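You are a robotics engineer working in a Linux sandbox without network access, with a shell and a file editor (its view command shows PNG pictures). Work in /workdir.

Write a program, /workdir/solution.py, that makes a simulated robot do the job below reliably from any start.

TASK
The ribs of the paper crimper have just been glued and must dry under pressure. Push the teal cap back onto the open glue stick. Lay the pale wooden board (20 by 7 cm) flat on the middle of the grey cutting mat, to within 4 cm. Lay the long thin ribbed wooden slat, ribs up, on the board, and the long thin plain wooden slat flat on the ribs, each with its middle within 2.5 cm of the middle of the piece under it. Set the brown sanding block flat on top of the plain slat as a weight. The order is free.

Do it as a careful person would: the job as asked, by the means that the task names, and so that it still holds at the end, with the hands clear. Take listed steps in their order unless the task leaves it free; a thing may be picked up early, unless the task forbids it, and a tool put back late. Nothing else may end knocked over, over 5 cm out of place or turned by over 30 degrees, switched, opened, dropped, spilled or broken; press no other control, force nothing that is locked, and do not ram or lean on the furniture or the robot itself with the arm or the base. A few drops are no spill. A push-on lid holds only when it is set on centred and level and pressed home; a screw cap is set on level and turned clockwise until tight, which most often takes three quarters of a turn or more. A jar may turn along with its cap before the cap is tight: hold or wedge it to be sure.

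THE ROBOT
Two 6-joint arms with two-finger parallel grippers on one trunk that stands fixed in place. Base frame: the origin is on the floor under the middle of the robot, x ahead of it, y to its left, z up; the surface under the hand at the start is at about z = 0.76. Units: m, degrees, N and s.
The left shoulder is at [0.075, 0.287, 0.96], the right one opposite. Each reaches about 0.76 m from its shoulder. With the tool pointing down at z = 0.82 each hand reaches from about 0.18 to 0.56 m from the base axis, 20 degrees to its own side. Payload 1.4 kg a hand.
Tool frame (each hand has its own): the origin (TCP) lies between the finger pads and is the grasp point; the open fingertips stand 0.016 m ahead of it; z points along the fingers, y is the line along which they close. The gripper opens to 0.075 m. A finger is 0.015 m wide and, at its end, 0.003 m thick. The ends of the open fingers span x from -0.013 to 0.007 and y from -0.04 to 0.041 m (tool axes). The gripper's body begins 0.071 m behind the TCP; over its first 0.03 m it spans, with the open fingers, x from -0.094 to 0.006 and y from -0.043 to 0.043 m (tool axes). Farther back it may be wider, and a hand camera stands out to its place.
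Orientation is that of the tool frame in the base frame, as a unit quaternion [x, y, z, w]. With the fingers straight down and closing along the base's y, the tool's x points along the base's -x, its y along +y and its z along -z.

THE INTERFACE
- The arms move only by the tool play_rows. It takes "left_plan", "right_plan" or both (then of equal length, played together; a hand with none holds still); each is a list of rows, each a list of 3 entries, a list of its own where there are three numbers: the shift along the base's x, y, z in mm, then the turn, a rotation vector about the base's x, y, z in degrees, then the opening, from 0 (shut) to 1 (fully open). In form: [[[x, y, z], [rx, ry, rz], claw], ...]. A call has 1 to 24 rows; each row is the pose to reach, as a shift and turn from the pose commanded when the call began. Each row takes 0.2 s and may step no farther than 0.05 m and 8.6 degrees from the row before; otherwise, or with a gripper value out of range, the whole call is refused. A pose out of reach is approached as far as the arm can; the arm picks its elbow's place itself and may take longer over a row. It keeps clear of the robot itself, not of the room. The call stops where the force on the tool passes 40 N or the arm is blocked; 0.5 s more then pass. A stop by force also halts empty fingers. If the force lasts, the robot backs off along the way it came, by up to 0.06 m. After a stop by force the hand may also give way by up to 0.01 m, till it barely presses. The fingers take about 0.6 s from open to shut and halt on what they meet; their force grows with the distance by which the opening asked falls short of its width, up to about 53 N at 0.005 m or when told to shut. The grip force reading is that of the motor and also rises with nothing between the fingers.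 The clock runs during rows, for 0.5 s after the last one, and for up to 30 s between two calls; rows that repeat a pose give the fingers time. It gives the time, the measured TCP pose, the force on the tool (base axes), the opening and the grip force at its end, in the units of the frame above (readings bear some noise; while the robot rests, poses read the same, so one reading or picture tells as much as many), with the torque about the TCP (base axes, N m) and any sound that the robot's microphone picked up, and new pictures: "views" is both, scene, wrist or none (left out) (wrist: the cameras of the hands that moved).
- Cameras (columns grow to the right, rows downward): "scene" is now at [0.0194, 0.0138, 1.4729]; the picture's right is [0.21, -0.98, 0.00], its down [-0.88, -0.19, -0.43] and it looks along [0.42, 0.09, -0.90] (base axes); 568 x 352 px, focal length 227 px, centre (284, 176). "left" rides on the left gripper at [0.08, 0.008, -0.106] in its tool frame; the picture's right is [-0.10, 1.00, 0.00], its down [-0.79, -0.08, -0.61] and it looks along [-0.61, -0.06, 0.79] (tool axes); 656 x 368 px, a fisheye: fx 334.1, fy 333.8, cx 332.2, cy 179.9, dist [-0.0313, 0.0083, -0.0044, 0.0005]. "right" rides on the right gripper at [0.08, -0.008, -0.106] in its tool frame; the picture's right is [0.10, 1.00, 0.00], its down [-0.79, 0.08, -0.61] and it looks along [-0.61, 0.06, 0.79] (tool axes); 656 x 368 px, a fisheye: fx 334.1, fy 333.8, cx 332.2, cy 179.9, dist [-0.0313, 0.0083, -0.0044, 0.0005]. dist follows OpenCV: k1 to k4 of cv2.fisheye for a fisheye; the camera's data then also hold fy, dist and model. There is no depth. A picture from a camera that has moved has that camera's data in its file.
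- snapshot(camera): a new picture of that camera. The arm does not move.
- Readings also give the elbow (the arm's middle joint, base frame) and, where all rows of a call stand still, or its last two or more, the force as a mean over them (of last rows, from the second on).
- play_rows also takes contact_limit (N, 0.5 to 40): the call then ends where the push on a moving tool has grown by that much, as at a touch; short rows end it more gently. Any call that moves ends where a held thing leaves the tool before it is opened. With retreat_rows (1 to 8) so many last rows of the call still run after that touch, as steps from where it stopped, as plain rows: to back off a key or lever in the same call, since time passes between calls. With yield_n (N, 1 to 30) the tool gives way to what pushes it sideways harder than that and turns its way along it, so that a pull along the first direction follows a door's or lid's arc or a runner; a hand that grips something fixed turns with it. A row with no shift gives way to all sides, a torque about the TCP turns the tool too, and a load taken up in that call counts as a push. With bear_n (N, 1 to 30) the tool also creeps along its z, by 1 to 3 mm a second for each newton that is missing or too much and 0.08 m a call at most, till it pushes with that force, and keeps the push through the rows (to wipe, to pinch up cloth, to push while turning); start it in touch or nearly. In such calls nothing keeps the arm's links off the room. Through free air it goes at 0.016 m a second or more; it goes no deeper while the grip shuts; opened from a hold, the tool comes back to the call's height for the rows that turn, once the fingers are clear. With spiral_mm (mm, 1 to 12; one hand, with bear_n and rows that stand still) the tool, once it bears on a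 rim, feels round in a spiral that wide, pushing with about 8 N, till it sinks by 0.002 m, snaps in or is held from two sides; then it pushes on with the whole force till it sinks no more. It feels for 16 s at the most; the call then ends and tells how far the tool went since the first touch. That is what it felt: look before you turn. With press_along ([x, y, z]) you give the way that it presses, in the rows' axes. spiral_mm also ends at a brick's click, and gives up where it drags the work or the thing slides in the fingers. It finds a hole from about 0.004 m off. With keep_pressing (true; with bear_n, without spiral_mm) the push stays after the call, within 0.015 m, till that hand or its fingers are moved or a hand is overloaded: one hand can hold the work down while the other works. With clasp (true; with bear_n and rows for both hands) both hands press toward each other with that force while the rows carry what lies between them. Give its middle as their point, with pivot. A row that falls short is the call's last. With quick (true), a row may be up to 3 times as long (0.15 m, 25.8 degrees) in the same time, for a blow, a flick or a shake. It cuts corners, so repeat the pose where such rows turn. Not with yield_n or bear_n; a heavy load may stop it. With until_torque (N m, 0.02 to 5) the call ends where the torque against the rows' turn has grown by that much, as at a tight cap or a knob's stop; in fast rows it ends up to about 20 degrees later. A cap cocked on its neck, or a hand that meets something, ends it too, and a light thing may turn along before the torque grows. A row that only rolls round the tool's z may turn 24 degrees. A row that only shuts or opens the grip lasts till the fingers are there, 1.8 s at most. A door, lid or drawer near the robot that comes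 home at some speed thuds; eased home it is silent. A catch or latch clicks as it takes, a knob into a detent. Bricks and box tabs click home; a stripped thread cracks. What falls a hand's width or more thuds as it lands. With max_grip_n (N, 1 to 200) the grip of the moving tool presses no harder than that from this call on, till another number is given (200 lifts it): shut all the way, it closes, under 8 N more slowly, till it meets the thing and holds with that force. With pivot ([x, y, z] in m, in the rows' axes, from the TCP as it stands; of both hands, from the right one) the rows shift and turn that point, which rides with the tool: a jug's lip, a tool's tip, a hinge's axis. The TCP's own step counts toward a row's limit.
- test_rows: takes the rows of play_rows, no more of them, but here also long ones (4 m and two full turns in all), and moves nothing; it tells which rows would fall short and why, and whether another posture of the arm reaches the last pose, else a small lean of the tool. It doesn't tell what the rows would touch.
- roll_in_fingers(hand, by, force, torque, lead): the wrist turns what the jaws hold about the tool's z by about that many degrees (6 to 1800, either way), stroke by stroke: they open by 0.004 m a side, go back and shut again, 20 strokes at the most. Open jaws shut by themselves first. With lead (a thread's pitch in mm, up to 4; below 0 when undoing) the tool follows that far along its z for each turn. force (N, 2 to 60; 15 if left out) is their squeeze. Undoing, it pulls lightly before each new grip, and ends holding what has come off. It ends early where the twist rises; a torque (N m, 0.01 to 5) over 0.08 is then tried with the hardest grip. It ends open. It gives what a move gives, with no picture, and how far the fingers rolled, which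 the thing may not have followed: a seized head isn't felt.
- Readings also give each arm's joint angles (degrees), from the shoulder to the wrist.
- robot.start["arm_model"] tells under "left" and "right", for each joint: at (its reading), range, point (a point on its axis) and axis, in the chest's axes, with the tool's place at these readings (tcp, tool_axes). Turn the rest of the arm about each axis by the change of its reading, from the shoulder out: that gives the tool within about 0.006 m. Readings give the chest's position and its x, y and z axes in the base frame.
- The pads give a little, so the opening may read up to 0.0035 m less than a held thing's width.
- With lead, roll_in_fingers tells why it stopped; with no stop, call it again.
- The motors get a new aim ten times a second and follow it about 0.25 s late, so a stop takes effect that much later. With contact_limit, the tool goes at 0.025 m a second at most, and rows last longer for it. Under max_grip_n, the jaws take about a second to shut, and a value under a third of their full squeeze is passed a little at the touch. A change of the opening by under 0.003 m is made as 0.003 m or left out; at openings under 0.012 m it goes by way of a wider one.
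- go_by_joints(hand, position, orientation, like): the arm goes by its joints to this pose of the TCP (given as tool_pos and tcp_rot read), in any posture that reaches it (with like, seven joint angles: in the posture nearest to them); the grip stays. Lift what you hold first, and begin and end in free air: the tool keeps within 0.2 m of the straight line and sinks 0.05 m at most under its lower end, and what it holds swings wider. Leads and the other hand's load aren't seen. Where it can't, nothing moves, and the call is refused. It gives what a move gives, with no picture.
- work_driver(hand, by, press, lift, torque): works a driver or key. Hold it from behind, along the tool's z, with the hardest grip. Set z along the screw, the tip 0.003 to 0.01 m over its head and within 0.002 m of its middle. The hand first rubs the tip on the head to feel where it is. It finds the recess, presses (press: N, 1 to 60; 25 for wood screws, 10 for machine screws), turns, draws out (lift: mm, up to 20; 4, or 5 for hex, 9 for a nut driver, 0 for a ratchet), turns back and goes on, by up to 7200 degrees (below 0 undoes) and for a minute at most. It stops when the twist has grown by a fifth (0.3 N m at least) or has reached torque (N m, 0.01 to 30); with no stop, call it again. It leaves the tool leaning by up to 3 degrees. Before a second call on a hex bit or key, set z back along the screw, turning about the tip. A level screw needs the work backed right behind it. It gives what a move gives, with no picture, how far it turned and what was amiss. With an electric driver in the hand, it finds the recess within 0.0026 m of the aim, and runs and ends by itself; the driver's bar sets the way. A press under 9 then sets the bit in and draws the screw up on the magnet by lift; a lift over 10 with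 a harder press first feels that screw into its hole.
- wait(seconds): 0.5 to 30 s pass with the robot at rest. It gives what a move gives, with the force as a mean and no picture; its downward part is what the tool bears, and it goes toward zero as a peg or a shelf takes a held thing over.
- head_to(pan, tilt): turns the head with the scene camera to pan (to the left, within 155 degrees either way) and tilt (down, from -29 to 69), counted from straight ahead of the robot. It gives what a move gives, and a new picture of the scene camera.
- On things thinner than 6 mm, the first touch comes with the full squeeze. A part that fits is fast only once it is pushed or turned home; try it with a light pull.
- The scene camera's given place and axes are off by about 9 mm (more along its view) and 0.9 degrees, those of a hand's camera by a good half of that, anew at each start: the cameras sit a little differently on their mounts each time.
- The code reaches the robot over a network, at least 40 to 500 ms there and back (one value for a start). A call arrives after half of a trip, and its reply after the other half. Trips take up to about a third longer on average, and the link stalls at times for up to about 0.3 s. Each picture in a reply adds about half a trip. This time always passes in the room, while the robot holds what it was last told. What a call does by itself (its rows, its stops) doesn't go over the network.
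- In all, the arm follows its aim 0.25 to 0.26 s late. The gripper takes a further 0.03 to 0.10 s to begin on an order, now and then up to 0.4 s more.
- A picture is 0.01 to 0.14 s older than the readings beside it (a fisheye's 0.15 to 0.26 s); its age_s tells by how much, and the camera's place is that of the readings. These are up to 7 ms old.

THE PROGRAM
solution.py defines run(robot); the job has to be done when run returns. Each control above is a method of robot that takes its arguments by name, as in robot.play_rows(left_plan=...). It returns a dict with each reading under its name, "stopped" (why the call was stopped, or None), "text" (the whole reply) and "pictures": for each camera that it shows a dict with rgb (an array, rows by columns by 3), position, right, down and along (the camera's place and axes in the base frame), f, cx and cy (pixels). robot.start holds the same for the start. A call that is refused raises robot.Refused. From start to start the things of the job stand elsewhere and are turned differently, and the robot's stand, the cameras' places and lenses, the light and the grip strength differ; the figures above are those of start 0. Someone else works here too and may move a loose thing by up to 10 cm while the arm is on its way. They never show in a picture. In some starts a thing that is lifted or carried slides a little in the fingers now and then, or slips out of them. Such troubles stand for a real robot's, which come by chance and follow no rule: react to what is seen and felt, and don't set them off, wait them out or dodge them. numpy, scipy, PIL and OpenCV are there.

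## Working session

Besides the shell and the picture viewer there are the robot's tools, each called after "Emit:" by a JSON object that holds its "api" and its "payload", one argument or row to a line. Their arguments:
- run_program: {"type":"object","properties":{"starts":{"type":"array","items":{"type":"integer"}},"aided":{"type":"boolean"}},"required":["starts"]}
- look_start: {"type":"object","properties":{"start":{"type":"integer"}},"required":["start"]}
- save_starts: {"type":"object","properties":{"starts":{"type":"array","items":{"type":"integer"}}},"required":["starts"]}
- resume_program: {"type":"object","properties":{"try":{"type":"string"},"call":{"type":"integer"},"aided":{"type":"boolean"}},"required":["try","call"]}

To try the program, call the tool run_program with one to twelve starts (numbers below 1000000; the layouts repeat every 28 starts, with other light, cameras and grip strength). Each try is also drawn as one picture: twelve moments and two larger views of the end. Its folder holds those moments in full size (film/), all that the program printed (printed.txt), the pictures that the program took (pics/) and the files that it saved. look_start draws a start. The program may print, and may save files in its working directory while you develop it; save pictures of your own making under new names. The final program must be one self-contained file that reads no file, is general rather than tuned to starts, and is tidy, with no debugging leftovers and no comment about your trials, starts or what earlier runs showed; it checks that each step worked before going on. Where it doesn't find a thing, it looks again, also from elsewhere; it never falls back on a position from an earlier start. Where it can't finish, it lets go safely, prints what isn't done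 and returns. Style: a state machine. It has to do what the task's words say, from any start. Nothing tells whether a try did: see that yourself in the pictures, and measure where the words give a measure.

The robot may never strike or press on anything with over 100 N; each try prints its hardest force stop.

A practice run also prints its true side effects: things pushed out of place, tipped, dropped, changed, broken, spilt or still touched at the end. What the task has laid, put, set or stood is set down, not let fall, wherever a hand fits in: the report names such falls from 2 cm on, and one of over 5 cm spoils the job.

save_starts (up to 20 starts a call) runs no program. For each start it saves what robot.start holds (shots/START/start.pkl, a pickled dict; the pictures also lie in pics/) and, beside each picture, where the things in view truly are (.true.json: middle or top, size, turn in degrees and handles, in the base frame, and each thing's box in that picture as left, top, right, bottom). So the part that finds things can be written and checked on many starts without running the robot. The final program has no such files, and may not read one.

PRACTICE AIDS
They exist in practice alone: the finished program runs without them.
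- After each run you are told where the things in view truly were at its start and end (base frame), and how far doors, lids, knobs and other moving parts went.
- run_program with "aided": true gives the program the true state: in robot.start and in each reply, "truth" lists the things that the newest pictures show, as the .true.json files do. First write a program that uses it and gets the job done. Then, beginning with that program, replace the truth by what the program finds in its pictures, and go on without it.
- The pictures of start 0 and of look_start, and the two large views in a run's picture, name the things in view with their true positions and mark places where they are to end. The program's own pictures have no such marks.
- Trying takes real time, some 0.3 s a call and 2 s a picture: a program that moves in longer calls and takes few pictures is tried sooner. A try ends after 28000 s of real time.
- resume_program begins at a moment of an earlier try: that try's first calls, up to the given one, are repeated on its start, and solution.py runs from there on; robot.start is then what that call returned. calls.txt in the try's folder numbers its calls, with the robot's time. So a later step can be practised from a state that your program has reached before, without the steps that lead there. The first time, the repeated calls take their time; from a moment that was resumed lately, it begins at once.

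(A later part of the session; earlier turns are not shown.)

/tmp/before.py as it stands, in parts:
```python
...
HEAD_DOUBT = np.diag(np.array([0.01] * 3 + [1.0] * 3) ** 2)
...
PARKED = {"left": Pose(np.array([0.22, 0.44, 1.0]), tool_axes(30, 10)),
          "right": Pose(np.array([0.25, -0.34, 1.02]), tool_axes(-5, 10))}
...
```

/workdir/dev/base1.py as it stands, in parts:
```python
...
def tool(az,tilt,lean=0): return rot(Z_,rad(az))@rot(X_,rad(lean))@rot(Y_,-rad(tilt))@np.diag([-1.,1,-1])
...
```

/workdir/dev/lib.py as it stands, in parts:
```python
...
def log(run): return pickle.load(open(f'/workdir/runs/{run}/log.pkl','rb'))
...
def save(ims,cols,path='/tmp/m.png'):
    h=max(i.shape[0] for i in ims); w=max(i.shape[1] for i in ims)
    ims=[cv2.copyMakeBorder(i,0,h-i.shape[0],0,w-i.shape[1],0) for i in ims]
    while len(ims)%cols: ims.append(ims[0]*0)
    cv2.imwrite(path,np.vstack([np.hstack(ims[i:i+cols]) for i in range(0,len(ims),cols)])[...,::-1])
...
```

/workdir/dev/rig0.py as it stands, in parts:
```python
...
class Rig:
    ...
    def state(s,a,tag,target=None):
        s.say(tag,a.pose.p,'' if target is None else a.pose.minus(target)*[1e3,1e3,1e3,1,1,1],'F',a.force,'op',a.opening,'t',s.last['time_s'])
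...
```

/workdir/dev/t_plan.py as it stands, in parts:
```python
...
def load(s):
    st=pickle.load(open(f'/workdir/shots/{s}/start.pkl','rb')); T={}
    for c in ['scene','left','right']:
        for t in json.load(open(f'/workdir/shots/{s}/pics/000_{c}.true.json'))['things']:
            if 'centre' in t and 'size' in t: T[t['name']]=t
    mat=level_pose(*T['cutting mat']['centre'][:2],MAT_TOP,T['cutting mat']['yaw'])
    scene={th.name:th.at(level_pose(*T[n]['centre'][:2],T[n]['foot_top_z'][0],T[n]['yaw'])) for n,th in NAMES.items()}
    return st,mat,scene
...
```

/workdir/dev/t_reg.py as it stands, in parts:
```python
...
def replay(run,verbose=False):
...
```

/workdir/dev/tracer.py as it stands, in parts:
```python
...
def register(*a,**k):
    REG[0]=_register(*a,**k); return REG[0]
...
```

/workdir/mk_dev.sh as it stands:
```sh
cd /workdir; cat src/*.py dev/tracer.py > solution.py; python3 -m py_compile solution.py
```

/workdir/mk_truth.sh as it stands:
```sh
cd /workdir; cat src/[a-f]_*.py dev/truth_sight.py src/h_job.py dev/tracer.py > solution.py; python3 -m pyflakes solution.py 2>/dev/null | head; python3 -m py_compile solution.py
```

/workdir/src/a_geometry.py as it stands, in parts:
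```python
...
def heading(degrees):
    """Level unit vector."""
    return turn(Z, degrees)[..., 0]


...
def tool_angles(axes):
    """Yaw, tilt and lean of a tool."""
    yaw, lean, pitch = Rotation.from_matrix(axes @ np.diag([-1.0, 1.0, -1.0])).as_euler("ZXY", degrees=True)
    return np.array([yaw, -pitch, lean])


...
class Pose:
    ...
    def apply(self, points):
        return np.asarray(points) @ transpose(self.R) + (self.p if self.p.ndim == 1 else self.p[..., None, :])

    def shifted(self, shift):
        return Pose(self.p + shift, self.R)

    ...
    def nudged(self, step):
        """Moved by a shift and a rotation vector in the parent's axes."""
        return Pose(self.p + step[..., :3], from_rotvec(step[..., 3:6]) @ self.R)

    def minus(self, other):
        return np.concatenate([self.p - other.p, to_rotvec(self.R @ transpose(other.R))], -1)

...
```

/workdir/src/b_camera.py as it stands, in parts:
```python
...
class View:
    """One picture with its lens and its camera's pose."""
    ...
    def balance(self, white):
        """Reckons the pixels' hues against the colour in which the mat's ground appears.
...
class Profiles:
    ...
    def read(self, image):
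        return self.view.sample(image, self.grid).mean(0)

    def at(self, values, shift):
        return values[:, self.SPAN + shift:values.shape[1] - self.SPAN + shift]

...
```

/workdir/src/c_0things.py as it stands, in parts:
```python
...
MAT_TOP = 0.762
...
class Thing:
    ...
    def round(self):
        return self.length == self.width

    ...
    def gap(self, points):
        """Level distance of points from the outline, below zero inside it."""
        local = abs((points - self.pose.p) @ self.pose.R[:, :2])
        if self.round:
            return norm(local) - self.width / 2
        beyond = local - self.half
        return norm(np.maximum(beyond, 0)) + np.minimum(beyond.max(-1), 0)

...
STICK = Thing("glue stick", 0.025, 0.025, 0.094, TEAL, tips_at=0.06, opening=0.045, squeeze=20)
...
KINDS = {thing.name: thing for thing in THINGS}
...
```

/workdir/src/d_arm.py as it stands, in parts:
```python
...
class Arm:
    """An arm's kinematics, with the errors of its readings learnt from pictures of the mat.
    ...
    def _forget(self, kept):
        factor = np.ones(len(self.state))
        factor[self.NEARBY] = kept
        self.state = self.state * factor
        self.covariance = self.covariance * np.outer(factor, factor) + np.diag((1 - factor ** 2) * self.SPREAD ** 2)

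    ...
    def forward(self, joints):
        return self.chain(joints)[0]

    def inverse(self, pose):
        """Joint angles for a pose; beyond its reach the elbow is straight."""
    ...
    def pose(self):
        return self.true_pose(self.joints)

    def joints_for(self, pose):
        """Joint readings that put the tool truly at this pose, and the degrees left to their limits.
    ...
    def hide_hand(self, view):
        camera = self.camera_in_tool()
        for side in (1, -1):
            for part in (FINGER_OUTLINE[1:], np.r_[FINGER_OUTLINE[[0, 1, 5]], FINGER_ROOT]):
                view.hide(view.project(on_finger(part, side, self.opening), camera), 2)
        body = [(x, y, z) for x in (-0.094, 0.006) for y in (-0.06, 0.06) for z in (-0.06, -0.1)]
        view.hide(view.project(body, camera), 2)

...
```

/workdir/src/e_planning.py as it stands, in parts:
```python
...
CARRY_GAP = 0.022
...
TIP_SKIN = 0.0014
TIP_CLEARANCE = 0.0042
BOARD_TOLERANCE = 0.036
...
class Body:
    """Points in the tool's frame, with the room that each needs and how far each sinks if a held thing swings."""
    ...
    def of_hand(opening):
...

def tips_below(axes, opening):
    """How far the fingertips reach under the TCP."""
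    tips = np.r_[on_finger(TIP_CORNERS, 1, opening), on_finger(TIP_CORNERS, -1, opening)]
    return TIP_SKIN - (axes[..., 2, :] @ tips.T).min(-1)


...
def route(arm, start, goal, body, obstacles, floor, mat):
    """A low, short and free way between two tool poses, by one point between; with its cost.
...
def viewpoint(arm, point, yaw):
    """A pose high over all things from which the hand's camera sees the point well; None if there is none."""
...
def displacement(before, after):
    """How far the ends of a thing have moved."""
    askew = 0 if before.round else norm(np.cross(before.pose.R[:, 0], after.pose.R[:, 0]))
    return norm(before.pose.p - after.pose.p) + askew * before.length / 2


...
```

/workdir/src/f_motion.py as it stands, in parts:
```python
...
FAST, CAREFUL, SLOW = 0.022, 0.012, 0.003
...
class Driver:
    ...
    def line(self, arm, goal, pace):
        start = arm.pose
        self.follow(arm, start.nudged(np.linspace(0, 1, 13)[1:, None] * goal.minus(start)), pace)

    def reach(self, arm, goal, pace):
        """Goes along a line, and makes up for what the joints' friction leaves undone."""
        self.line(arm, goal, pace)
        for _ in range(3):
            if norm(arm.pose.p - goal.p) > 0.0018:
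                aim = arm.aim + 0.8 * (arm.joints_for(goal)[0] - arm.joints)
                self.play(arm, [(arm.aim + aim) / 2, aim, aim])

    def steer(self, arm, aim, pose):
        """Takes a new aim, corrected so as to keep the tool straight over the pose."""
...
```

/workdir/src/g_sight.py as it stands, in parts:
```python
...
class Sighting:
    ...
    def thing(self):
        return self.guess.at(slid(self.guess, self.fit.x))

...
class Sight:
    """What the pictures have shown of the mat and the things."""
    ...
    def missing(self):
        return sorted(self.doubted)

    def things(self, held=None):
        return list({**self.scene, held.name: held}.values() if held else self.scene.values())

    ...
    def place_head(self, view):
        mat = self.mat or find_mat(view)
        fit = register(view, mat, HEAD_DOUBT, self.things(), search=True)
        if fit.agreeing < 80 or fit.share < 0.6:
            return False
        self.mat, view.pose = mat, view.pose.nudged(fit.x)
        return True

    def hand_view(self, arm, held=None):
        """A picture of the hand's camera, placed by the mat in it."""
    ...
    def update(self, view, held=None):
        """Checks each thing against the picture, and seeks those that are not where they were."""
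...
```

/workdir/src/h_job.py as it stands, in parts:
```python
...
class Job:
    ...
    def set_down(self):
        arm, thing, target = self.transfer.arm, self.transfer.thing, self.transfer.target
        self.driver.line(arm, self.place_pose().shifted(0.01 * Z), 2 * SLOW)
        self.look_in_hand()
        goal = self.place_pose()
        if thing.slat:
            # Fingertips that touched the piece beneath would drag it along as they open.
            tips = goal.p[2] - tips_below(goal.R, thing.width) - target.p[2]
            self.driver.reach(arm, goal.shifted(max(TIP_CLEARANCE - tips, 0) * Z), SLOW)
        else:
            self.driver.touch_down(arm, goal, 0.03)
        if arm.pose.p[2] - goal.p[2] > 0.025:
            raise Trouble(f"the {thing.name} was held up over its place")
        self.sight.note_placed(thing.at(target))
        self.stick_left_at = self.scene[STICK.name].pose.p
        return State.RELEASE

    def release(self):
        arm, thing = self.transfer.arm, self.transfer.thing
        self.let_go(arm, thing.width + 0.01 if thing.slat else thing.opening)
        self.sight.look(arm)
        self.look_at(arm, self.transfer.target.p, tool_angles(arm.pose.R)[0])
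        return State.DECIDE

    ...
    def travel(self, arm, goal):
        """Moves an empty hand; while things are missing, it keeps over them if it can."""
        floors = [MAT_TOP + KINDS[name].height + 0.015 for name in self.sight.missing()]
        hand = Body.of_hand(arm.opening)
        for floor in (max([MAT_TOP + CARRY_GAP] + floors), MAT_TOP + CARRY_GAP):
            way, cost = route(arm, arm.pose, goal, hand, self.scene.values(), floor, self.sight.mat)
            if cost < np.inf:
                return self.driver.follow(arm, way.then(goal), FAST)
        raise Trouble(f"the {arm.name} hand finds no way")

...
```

View /workdir/runs/033_start128/film.png

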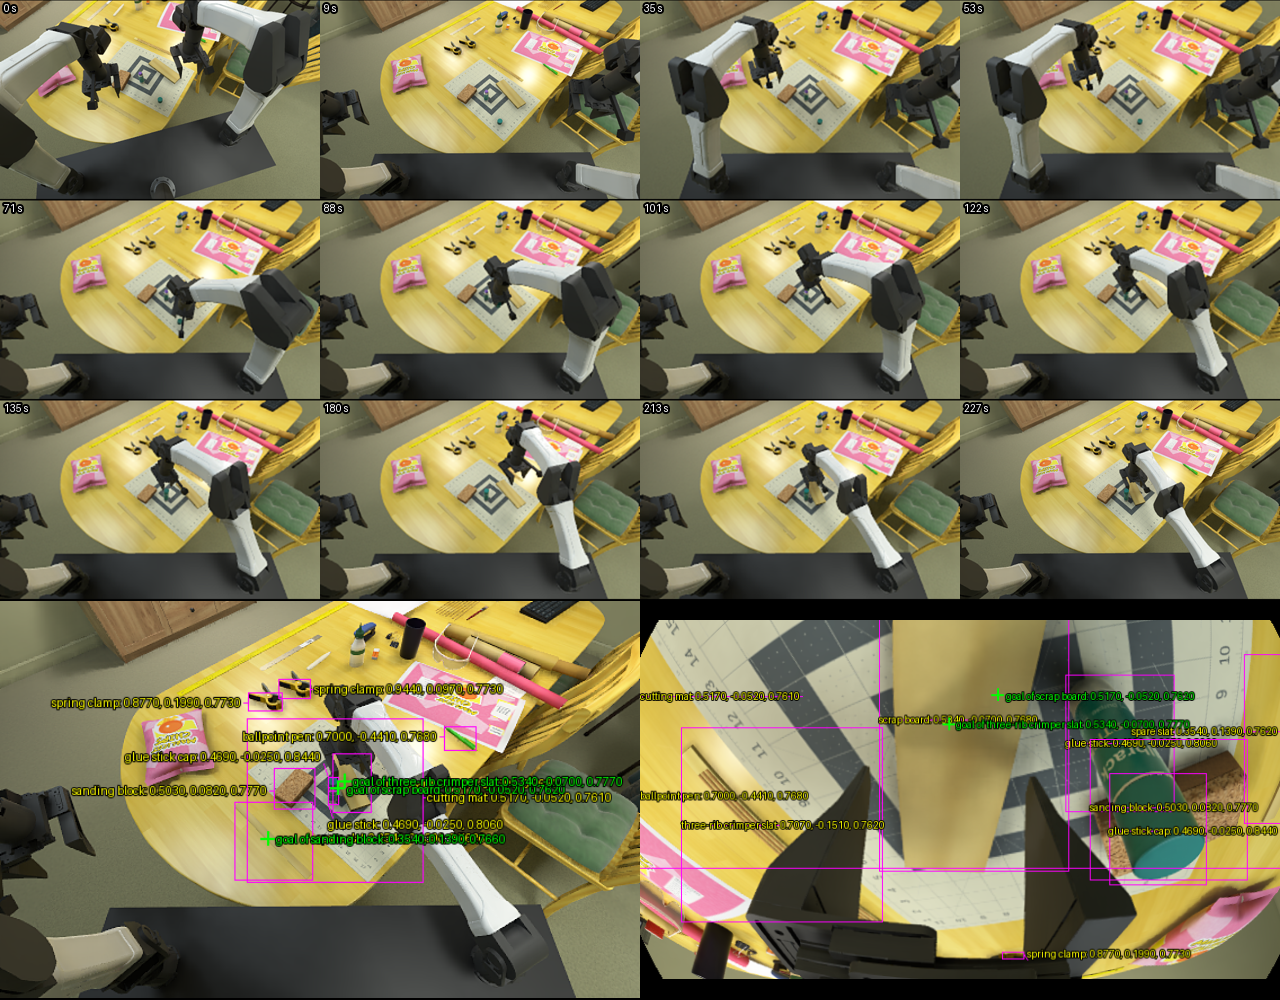

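```bash
cd /workdir && cat > dev/t_stuck.py <<'E'
import sys,json,pickle,glob
exec(''.join(open(f).read() for f in sorted(glob.glob('/workdir/src/[a-f]_*.py'))))
np.set_printoptions(precision=3,suppress=True,linewidth=200)
st=pickle.load(open('/workdir/shots/16/start.pkl','rb'))
L=pickle.load(open('runs/034_start128/log.pkl','rb'))
e=[e for e in L if e['tag']=='release'][2]
arm=Arm('right',st); arm.joints=e['joints']; tool=Pose(*e['tool']); arm.state[arm.NEARBY]=0; arm.state[arm.NEARBY]=tool.minus(arm.pose)
scene=[KINDS[n].at(Pose(*p)) for n,p in e['scene'].items()]; mat=Pose(*e['mat'])
print(tool.p,tool_angles(tool.R),arm.joints,arm.limits.T)
for dz in (0,.02,.04,.06,.08): j,s=arm.joints_for(tool.shifted(dz*Z)); print(dz,j,s)
c=json.load(open('runs/033_start128/pics/108_right.json')); c['rgb']=np.zeros((4,4,3))
t=View(c).pose@arm.mount.inverse(); print('033 joints',arm.inverse(t))
for name,j in (('034',e['joints']),('033',arm.inverse(t))):
    arm.joints=j
    for goal in (viewpoint(arm,KINDS['board'].at(Pose(*e['scene']['board'])).pose.p,tool_angles(arm.pose.R)[0]),PARKED['right']):
        w,cost=route(arm,arm.pose,goal,Body.of_hand(.075),scene,MAT_TOP+CARRY_GAP,mat); print(name,arm.pose.p,cost,w.p[:4,2],arm.joints_for(w)[1].min(),arm.joints_for(arm.pose)[1])
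E
python3 dev/t_stuck.py
```

```text
[ 0.555 -0.073  0.824] [20.192 14.41   0.16 ] [27.252 65.78  37.    58.427 92.715  6.484] [[-148.  -88.    2.  -88.    2. -118.]
 [ 173.  118.  146.   88.  178.  118.]]
0 [27.252 65.783 37.005 58.437 92.715  6.484] 5.292075183343663
0.02 [27.252 66.27  31.5   63.454 92.715  6.484] 3.0625162496106513
0.04 [27.252 69.114 21.266 70.852 92.715  6.484] 0.5279839661099658
0.06 [27.252 70.884 13.344 77.021 92.715  6.484] -0.004300524675272357
0.08 [27.252 68.831 13.349 79.082 92.715  6.484] -0.00424140203234841
033 joints [27.197 72.327 27.541 67.588 92.572  6.202]
034 [ 0.555 -0.073  0.824] 0.681468011745622 [0.832 0.835 0.838 0.84 ] 3.8530463833516233 5.292075183343663
034 [ 0.555 -0.073  0.824] 2.139792629731864 [0.832 0.839 0.845 0.852] 4.408582200858 5.292075183343663
033 [ 0.54  -0.081  0.807] 0.8678485459452958 [0.813 0.817 0.82  0.823] 1.2655675502071766 1.8345563732994188
033 [ 0.54  -0.081  0.807] 2.3162509822189605 [0.814 0.822 0.828 0.835] 1.214540877315091 1.8345563732994188
```

```bash
cd /workdir && cat >> dev/t_stuck.py <<'E'
rng=np.random.default_rng(0); from collections import Counter; C=Counter()
for k in range(40):
    arm.joints=e['joints']; arm.state[12:15]=0
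    j=arm.joints_for(tool.shifted(rng.normal(size=3)*[.003,.004,.002]))[0]; arm.joints=j; p=arm.pose
    d=rng.uniform(0,.012)*heading(-27+60); sc=[t.at(t.pose.shifted(-d*[1,1,0]*0+np.array([0,-rng.uniform(0,.008),0])*(t.name==STICK.name))) for t in scene]
    arm.state[12:15]=-rng.uniform(0,.014)*heading(27); arm.joints=arm.joints_for(p)[0]
    hand=Body.of_hand(.075); r=[]
    for share in (1,.5,0):
        r.append(route(arm,arm.pose,PARKED['right'],replace(hand,margins=share*hand.margins),sc,MAT_TOP+CARRY_GAP,mat)[1]<np.inf)
    C[tuple(map(bool,r))]+=1
    if not r[0]: print(arm.joints_for(p)[1].round(1),r)
print(C)
E
python3 dev/t_stuck.py | tail -n +12
```

```text
033 [ 0.54  -0.081  0.807] 2.3162509822189605 [0.814 0.822 0.828 0.835] 1.214540877315091 1.8345563732994188
Counter({(True, True, True): 40})
```

```bash
cd /workdir && cat > dev/t_stuck2.py <<'E'
import sys,json,pickle,glob
from PIL import Image
exec(''.join(open(f).read() for f in sorted(glob.glob('/workdir/src/*.py'))))
np.set_printoptions(precision=3,suppress=True,linewidth=200)
st=pickle.load(open('/workdir/shots/16/start.pkl','rb'))
L=pickle.load(open('runs/034_start128/log.pkl','rb'))
e=[e for e in L if e['tag']=='release'][2]
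arm=Arm('right',st); mat=Pose(*e['mat'])
c=json.load(open('runs/033_start128/pics/108_right.json')); c['rgb']=np.array(Image.open('runs/033_start128/pics/108_right.png').convert('RGB'))
v=View(c); v0=View(dict(e['pic'],rgb=c['rgb']))
print('reading diff',v.pose.minus(v0.pose))
mount0=arm.forward(e['joints']).inverse()@v0.pose
arm.joints=arm.inverse(v.pose@mount0.inverse()); print(arm.joints,e['joints'])
v.pose=Pose(*e['pose']).nudged(v.pose.minus(v0.pose)); arm.mount=Pose(*e['mount']); arm.opening=.075; arm.hide_hand(v)
S=Sight(None); S.mat=mat; S.capped=True; S.doubted=set(); S.scene={n:KINDS[n].at(Pose(*p)) for n,p in e['scene'].items()}
f=register(v,mat,HEAD_DOUBT/4,S.things(),False); v.pose=v.pose.nudged(f.x); print(f.x,f.share)
tool=v.pose@arm.mount.inverse(); print(tool.p,tool_angles(tool.R))
S.balance(v,'right',S.things()); b=dict(S.scene); S.update(v); print(S.doubted,{n:(t.pose.p,round(displacement(t,b[n])*1e3)) for n,t in S.scene.items()})
arm.state[arm.NEARBY]=tool.minus(arm.pose); print(arm.state[arm.NEARBY])
hand=Body.of_hand(.075); s=S.scene[STICK.name]; P=tool.apply(hand.points); low=P[:,2]<s.top+.022
print('room',np.sort((s.gap(P)-hand.margins)[low])[:4])
print(route(arm,arm.pose,PARKED['right'],hand,S.things(),MAT_TOP+CARRY_GAP,mat)[1],arm.joints_for(arm.pose))
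E
python3 dev/t_stuck2.py
```

```text
reading diff [-0.005 -0.004 -0.006 -2.783  5.695  0.237]
[27.131 73.107 25.959 68.464 92.496  6.174] [27.252 65.78  37.    58.427 92.715  6.484]
[-0.008 -0.003 -0.     0.047  0.012 -0.166] 0.9375
[ 0.532 -0.085  0.806] [20.28   8.088 -0.434]
set() {'glue stick': (array([ 0.477, -0.035,  0.762]), 0), 'sanding block': (array([0.51 , 0.072, 0.762]), 0), 'board': (array([ 0.542, -0.08 ,  0.762]), 1), 'plain slat': (array([0.359, 0.128, 0.76 ]), 0), 'ribbed slat': (array([ 0.716, -0.158,  0.76 ]), 0)}
[ 0.    -0.024  0.002 -0.431  3.411 -0.359]
room [-0.005 -0.002 -0.002  0.002]
inf (array([27.131, 73.11 , 25.963, 68.473, 92.496,  6.174]), np.float64(1.4310725672786446))
```

```bash
cd /workdir && sed -n 74,84p runs/033_start128/calls.txt | tr '\n' ';'; cat > solution.py <<'E'
def run(robot):
    s=robot.start
    print(s['text'][:900])
E
```

```text
74 208.7 s snapshot;75 211.5 s play_rows;76 213.0 s wait;77 213.6 s snapshot;78 216.5 s play_rows;79 218.5 s play_rows;80 220.4 s play_rows;81 223.0 s play_rows;82 224.6 s wait;83 226.1 s wait;84 226.6 s snapshot;
```

Emit:
{"api": "resume_program", "payload": {
  "try": "033_start128",
  "call": 81
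}}

```text
start 128: the program ran to its end; ended at 223 s after 0 calls; force stops 0; side effects: none; picture: runs/035_start128/film.png
truly, at the start (base frame, m): glue stick middle [0.47, -0.025, 0.806], turned 40.0 degrees; scrap board middle [0.51, -0.166, 0.768], turned 33.0 degrees; cutting mat top [0.517, -0.052, 0.762], turned -45.0 degrees; three-rib crimper slat middle [0.707, -0.151, 0.762], turned 45.0 degrees; spare slat middle [0.354, 0.139, 0.762], turned 45.0 degrees; sanding block middle [0.503, 0.082, 0.777], turned 144.0 degrees; glue stick cap middle [0.332, -0.092, 0.774], turned -45.0 degrees; cutting mat middle [0.517, -0.052, 0.761], turned -45.0 degrees
truly, at the end (base frame, m): glue stick middle [0.469, -0.025, 0.806], turned 40.0 degrees; scrap board middle [0.534, -0.07, 0.768], turned 20.0 degrees; cutting mat top [0.517, -0.052, 0.762], turned -45.0 degrees; three-rib crimper slat middle [0.707, -0.151, 0.762], turned 45.0 degrees; spare slat middle [0.354, 0.139, 0.762], turned 45.0 degrees; sanding block middle [0.503, 0.082, 0.777], turned 144.0 degrees; cutting mat middle [0.517, -0.052, 0.761], turned -45.0 degrees; glue stick cap middle [0.469, -0.025, 0.844], turned 3.0 degrees; ballpoint pen middle [0.7, -0.441, 0.768], turned -144.0 degrees; spring clamp middle [0.877, 0.199, 0.773], turned -131.0 degrees; spring clamp middle [0.944, 0.097, 0.773], turned -133.0 degrees
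truly, parts that move: spring clamp arm turns from 0 (shut) to 36 (open) degrees: -0 at the start, -0 to -0 on the way, -0 at the end; spring clamp arm turns from 0 (shut) to 36 (open) degrees: -0 at the start, -0 to -0 on the way, -0 at the end
time_s: 223.0
left_tool_pos: [0.2107, 0.447, 0.9963]
left_tcp_rot: [-0.276, 0.957, 0.018, 0.092]
left_wrist_force: [-0.4, -0.5, -0.2]
left_moment: [0.05, 0.05, 0.0]
left_opening: 0.075
left_grasp_force: 0.0
left_joint angles: [-44.3, -13.4, 0.0, 111.8, 71.3, 86.9, -11.8]
left_elbow: [0.0308, 0.271, 1.2169]
right_tool_pos: [0.545, -0.0545, 0.826]
right_tcp_rot: [-0.177, 0.975, 0.017, 0.133]
right_wrist_force: [-11.5, -6.4, -3.6]
right_moment: [0.02, -0.05, -0.04]
right_opening: 0.075
right_grasp_force: 0.1
right_joint angles: [27.1, 73.1, 0.0, 23.2, 68.5, 92.5, 6.2]
right_elbow: [0.3028, -0.1758, 1.037]
right joints allow a turn about the tool's z of: [110.0, -120.0]
chest position: [-0.0, -0.0002, 0.96]
chest axes: [[1.0, 0.0, 0.0], [0.0, 1.0, 0.0], [0.0, 0.0, 1.0]]
head pan, tilt: [0.1, 58.1]
```

Emit:
{"api": "resume_program", "payload": {
  "try": "033_start128",
  "call": 80
}}

```text
start 128: the program ran to its end; ended at 221 s after 0 calls; force stops 0; side effects: none; picture: runs/036_start128/film.png
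truly, at the start (base frame, m): glue stick middle [0.47, -0.025, 0.806], turned 40.0 degrees; scrap board middle [0.51, -0.166, 0.768], turned 33.0 degrees; cutting mat top [0.517, -0.052, 0.762], turned -45.0 degrees; three-rib crimper slat middle [0.707, -0.151, 0.762], turned 45.0 degrees; spare slat middle [0.354, 0.139, 0.762], turned 45.0 degrees; sanding block middle [0.503, 0.082, 0.777], turned 144.0 degrees; glue stick cap middle [0.332, -0.092, 0.774], turned -45.0 degrees; cutting mat middle [0.517, -0.052, 0.761], turned -45.0 degrees
truly, at the end (base frame, m): glue stick middle [0.469, -0.025, 0.806], turned 40.0 degrees; scrap board middle [0.534, -0.07, 0.768], turned 20.0 degrees; cutting mat top [0.517, -0.052, 0.762], turned -45.0 degrees; three-rib crimper slat middle [0.707, -0.151, 0.762], turned 45.0 degrees; spare slat middle [0.354, 0.139, 0.762], turned 45.0 degrees; sanding block middle [0.503, 0.082, 0.777], turned 144.0 degrees; cutting mat middle [0.517, -0.052, 0.761], turned -45.0 degrees; glue stick cap middle [0.469, -0.025, 0.844], turned 3.0 degrees; ballpoint pen middle [0.7, -0.441, 0.768], turned -144.0 degrees; spring clamp middle [0.877, 0.199, 0.773], turned -131.0 degrees; spring clamp middle [0.944, 0.097, 0.773], turned -133.0 degrees; spring clamp arm middle [0.898, 0.175, 0.773], turned to -0.0 degrees (shut 0.0, open 36.0); spring clamp arm middle [0.964, 0.073, 0.773], turned to -0.0 degrees (shut 0.0, open 36.0)
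truly, parts that move: spring clamp arm turns from 0 (shut) to 36 (open) degrees: -0 at the start, -0 to -0 on the way, -0 at the end; spring clamp arm turns from 0 (shut) to 36 (open) degrees: -0 at the start, -0 to -0 on the way, -0 at the end
time_s: 220.4
left_tool_pos: [0.2107, 0.447, 0.9963]
left_tcp_rot: [-0.276, 0.957, 0.018, 0.092]
left_wrist_force: [-0.4, -0.5, -0.2]
left_mean force: [0.0, -0.05, -0.25]
left_moment: [0.02, -0.03, 0.01]
left_opening: 0.075
left_grasp_force: 0.0
left_joint angles: [-44.3, -13.4, 0.0, 111.8, 71.3, 86.9, -11.8]
left_elbow: [0.031, 0.271, 1.217]
right_tool_pos: [0.5523, -0.0505, 0.7929]
right_tcp_rot: [-0.176, 0.973, 0.022, 0.147]
right_wrist_force: [-9.1, -5.1, 0.1]
right_mean force: [-7.97, -4.75, 0.73]
right_moment: [0.04, -0.03, -0.03]
right_opening: 0.075
right_grasp_force: 0.0
right_joint angles: [27.1, 72.5, 0.0, 32.1, 58.5, 92.5, 6.3]
right_elbow: [0.302, -0.176, 1.0391]
right joints allow a turn about the tool's z of: [110.0, -120.0]
chest position: [-0.0, -0.0002, 0.96]
chest axes: [[1.0, 0.0, 0.0], [0.0, 1.0, 0.0], [0.0, 0.0, 1.0]]
head pan, tilt: [0.1, 58.1]
```

```bash
cd /workdir && cat >> dev/t_stuck2.py <<'E'
print('gaps',np.sort(s.gap(P)[low])[:4])
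for share in (.7,.5,.3,0):
    w,c=route(arm,arm.pose,PARKED['right'],replace(hand,margins=share*hand.margins),S.things(),MAT_TOP+CARRY_GAP,mat)
    Q=w.apply(hand.points); print(share,c,(w.p[:4]-tool.p)*1e3,np.where(Q[...,2]<s.top+.005,s.gap(Q),1).min(1)[:6]*1e3)
E
python3 dev/t_stuck2.py | tail -n +8 | tr -s ' \n' ' ' | sed 's/ 0\.[0-9] [0-9i]/\n&/g'
```

```text
inf (array([27.131, 73.11 , 25.963, 68.473, 92.496, 6.174]), np.float64(1.4310725672786446)) gaps [0.006 0.008 0.011 0.012]
 0.7 2.69106144375345 [[ 0. 0. 8.177] [ -3.759 -14.153 15.938] [ -7.517 -28.306 15.939] [-11.276 -42.46 21.391]] [11.175 18.737 26.702 37.04 53.545 65.772]
 0.5 2.501189318127345 [[ 0. 0. 3.893] [ -1.415 -8.496 12.733] [ -2.831 -16.993 18.245] [ -4.246 -25.489 25.463]] [11.175 18.845 23.694 34.054 40.514 50.648]
 0.3 2.3220354336434097 [[ 0. 0. 7.13 ] [ -1.415 -8.496 15.939] [ -2.831 -16.993 21.391] [ -4.246 -25.489 28.521]] [11.175 17.073 20.927 31.169 37.275 47.081] 0 2.2716709035353992 [[ 0. 0. 7.13 ] [ -1.415 -8.496 14.26 ] [ -2.831 -16.993 21.391] [ -4.246 -25.489 28.521]] [11.175 17.073 20.927 31.169 37.275 47.081] 
```

```bash
cd /workdir && python3 - <<'E'
def sub(f,a,b):
    f='src/'+f
    s=open(f).read(); assert s.count(a)==1,(f,a,s.count(a)); open(f,'w').write(s.replace(a,b))
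sub('e_planning.py','''

def tips_below(''','''
    def tighter(self, share):
        return replace(self, margins=share * self.margins, headroom=share * self.headroom)


def tips_below(''')
sub('e_planning.py','TIP_CLEARANCE = 0.0042','TIP_CLEARANCE = 0.004')
sub('h_job.py','''        """Moves an empty hand; while things are missing, it keeps over them if it can."""
        floors = [MAT_TOP + KINDS[name].height + 0.015 for name in self.sight.missing()]
        hand = Body.of_hand(arm.opening)
        for floor in (max([MAT_TOP + CARRY_GAP] + floors), MAT_TOP + CARRY_GAP):
            way, cost = route(arm, arm.pose, goal, hand, self.scene.values(), floor, self.sight.mat)
''','''        """Moves an empty hand: over the things that are missing if it can, with less room if it must."""
        low = MAT_TOP + CARRY_GAP
        high = max([low] + [MAT_TOP + KINDS[name].height + 0.015 for name in self.sight.missing()])
        for floor, share in ((high, 1), (low, 1), (low, 0.6), (low, 0.3)):
            hand = Body.of_hand(arm.opening).tighter(share)
            way, cost = route(arm, arm.pose, goal, hand, self.scene.values(), floor, self.sight.mat)
''')
sub('f_motion.py','''        """Goes along a line, and makes up for what the joints' friction leaves undone."""
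        self.line(arm, goal, pace)
        for _ in range(3):
''','''        self.line(arm, goal, pace)
        self.creep(arm, goal)

    def creep(self, arm, goal):
        """Makes up for what the joints' friction has left undone, without passing the goal."""
        for _ in range(3):
''')
sub('h_job.py','''            self.driver.reach(arm, goal.shifted(max(TIP_CLEARANCE - tips, 0) * Z), SLOW)
''','''            goal = goal.shifted(max(TIP_CLEARANCE - tips, 0) * Z)
            self.driver.line(arm, goal.shifted(0.003 * Z), SLOW)
            self.driver.creep(arm, goal)
''')
sub('h_job.py','thing.width + 0.01 if thing.slat','thing.width + 0.005 if thing.slat')
E
grep -n -A14 'def carrying(self' src/e_planning.py; sh mk_dev.sh
```

```text
45:    def carrying(self, thing, held):
46-        """A flat thing may slide down by its own height before it is lost."""
47-        cloud = held.apply(thing.cloud)
48-        return Body(np.r_[self.points, cloud], np.r_[self.margins, np.full(len(cloud), 0.01)],
49-                    np.r_[0 * self.margins, 0.5 * norm(cloud - PAD_MIDDLE)],
50-                    max(CARRY_GAP, 0 if thing.round else thing.height + 0.003))
51-
52-    def tighter(self, share):
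53-        return replace(self, margins=share * self.margins, headroom=share * self.headroom)
54-
55-
56-def tips_below(axes, opening):
57-    """How far the fingertips reach under the TCP."""
58-    tips = np.r_[on_finger(TIP_CORNERS, 1, opening), on_finger(TIP_CORNERS, -1, opening)]
59-    return TIP_SKIN - (axes[..., 2, :] @ tips.T).min(-1)
```

```bash
cd /workdir && ls runs/033_start127/pics/*.png | sed 's/.*pics.//; s/.png//' | head -60 | tr '\n' ' '; python3 - <<'E'
import glob
from PIL import Image,ImageDraw
fs=[f for f in sorted(glob.glob('/workdir/runs/033_start127/pics/*.png')) if 'scene' not in f][2:42]
W,H=262,147
M=Image.new('RGB',(W*6,H*((len(fs)+5)//6)))
for k,f in enumerate(fs):
    im=Image.open(f).convert('RGB').resize((W,H),Image.LANCZOS); ImageDraw.Draw(im).text((2,2),f[-13:-4].lstrip('s/'),fill=(255,0,0)); M.paste(im,(k%6*W,k//6*H))
M.save('/tmp/m.png')
E
```

```text
000_left 000_right 000_scene 004_scene 005_scene 006_scene 010_right 019_left 024_left 030_left 037_left 041_left 054_scene 055_scene 056_scene 057_scene 058_scene 065_left 071_right 079_left 084_left 091_left 094_left 105_scene 106_scene 107_scene 108_scene 109_scene 115_left 121_right 128_left 133_left 141_left 145_left 148_left 153_left 160_left 189_scene 195_left 201_left 209_left 213_left 216_left 222_left 229_left 257_scene 263_left 268_left 283_scene 288_left 292_left 299_left 302_left 305_left 308_left 312_left 315_left 331_left 335_left 342_right 
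```

View /tmp/m.png

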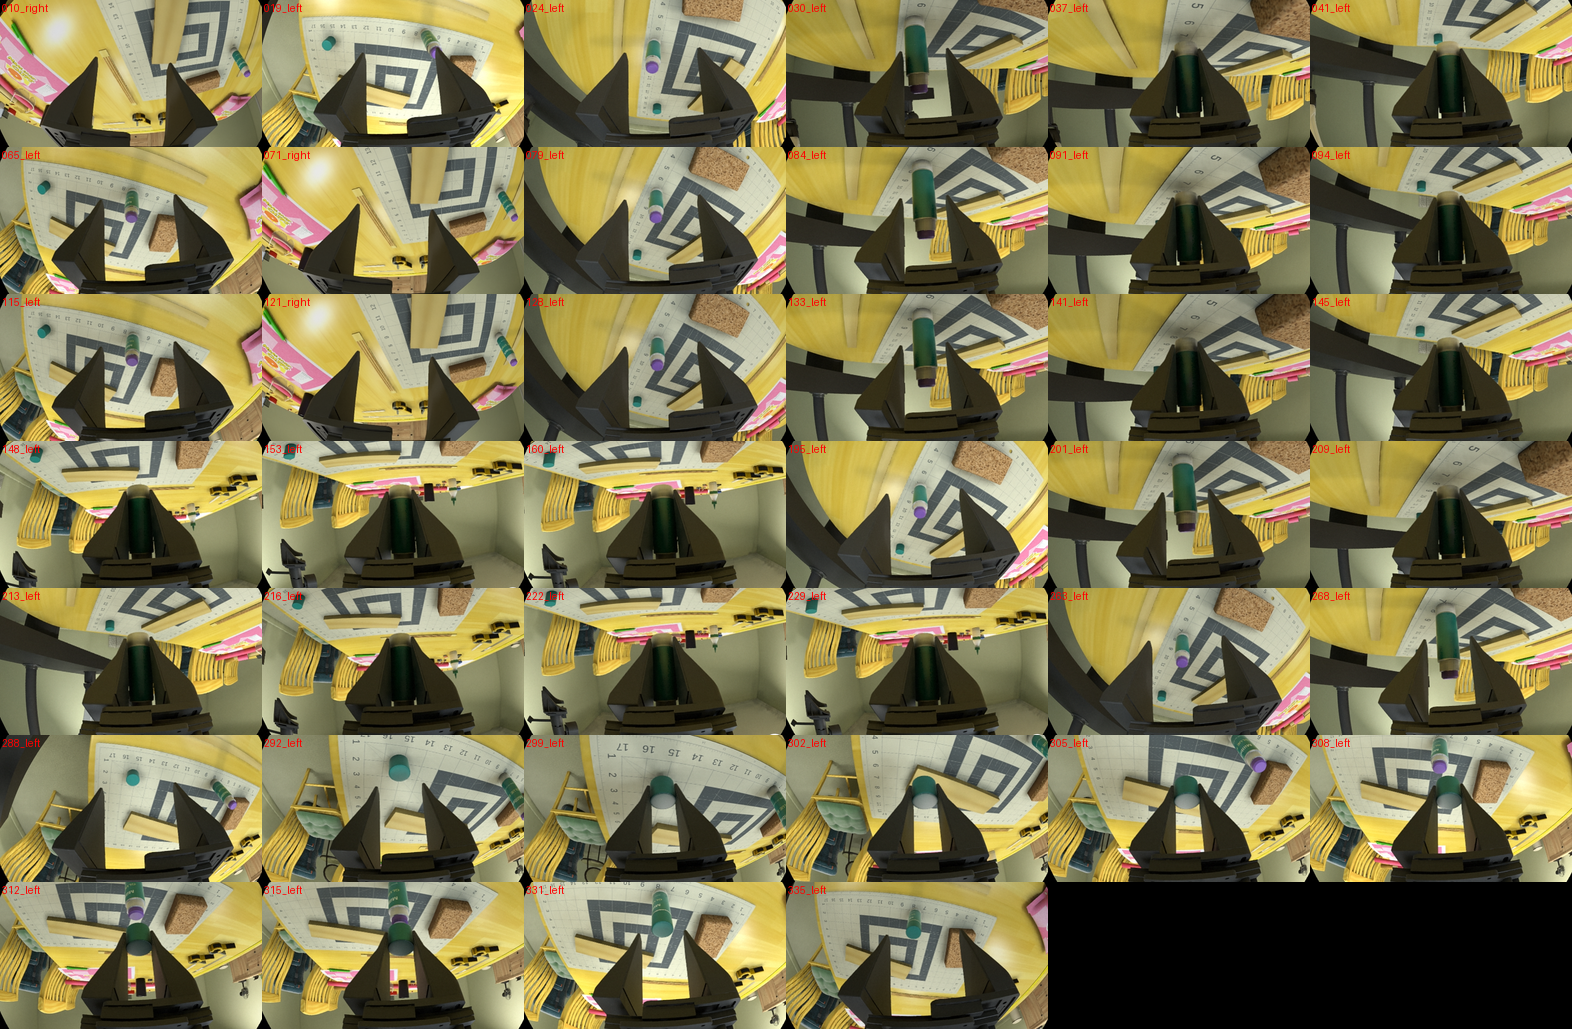

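Emit:
{"api": "save_starts", "payload": {
  "starts": [127]
}}

```text
shots/127: start.pkl, pics/000_scene.true.json, pics/000_right.true.json, pics/000_left.true.json
```

```bash
cd /workdir && cat > dev/replay.py <<'E'
# replay.py run last_pic : runs Sight on the pictures of an unaided try (empty, open hands)
import sys,json,pickle,glob
from PIL import Image
exec(''.join(open(f).read() for f in sorted(glob.glob('/workdir/src/*.py'))))
np.set_printoptions(precision=3,suppress=True,linewidth=200)
run,last=sys.argv[1],int(sys.argv[2]); st=pickle.load(open(f'/workdir/shots/{run.split("start")[1]}/start.pkl','rb'))
arms={n:Arm(n,st) for n in('left','right')}; m0={n:a.mount for n,a in arms.items()}
class D:
    def settle(s): pass
    def snapshot(s,camera): return {'pictures':{camera:s.pic}}
d=D(); d.robot=d; S=Sight(d); VIEWS={}
_cred=Sight.credible
def cred(self,view,s,others):
    r=_cred(self,view,s,others)
    if s.guess.round: print('      ',s.guess.name,s.thing.pose.p,'sup %.2f share %.2f n %d'%(s.support,s.fit.share,s.fit.expected),r)
    return r
Sight.credible=cred
for f in sorted(glob.glob(f'/workdir/runs/{run}/pics/*.png')):
    k,cam=f.split('/')[-1][:-4].split('_'); k=int(k)
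    if k==0 or k>last: continue
    c=json.load(open(f[:-4]+'.json')); c['rgb']=np.array(Image.open(f).convert('RGB'))
    if cam=='scene':
        v=View(c)
        if S.place_head(v): S.balance(v,'scene',S.things()); S.update(v)
    else:
        a=arms[cam]; a._forget(0.1); a.joints=a.inverse(View(c).pose@m0[cam].inverse()); d.pic=c; a.opening=.045 if str(k) in sys.argv[3:] else .075
        v=S.hand_view(a); S.update(v)
    VIEWS[k]=v
    print(k,cam,{n[:4]:S.scene[n].pose.p for n in('glue stick','cap') if n in S.scene},S.missing())
E
python3 dev/replay.py 033_start127 30 30
```

```text
       glue stick [0.439 0.139 0.762] sup 4.72 share 0.92 n 71 False
       cap [0.448 0.142 0.762] sup 3.36 share 1.00 n 42 True
4 scene {'cap': array([0.448, 0.142, 0.762])} ['glue stick']
       glue stick [0.44  0.139 0.762] sup 4.24 share 0.91 n 65 False
       glue stick [0.438 0.138 0.762] sup 4.72 share 0.93 n 69 False
5 scene {'cap': array([0.448, 0.142, 0.762])} ['glue stick']
       glue stick [0.439 0.139 0.762] sup 4.56 share 0.93 n 67 False
       glue stick [0.439 0.139 0.762] sup 4.56 share 0.93 n 67 False
       glue stick [0.434 0.138 0.762] sup 4.56 share 0.90 n 71 True
6 scene {'glue': array([0.434, 0.138, 0.762]), 'cap': array([0.448, 0.142, 0.762])} []
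10 right {'glue': array([0.434, 0.138, 0.762]), 'cap': array([0.448, 0.142, 0.762])} []
19 left {'glue': array([0.436, 0.139, 0.762]), 'cap': array([0.448, 0.142, 0.762])} []
24 left {'glue': array([0.438, 0.139, 0.762]), 'cap': array([0.448, 0.142, 0.762])} []
30 left {'glue': array([0.437, 0.139, 0.762]), 'cap': array([0.448, 0.142, 0.762])} []
```

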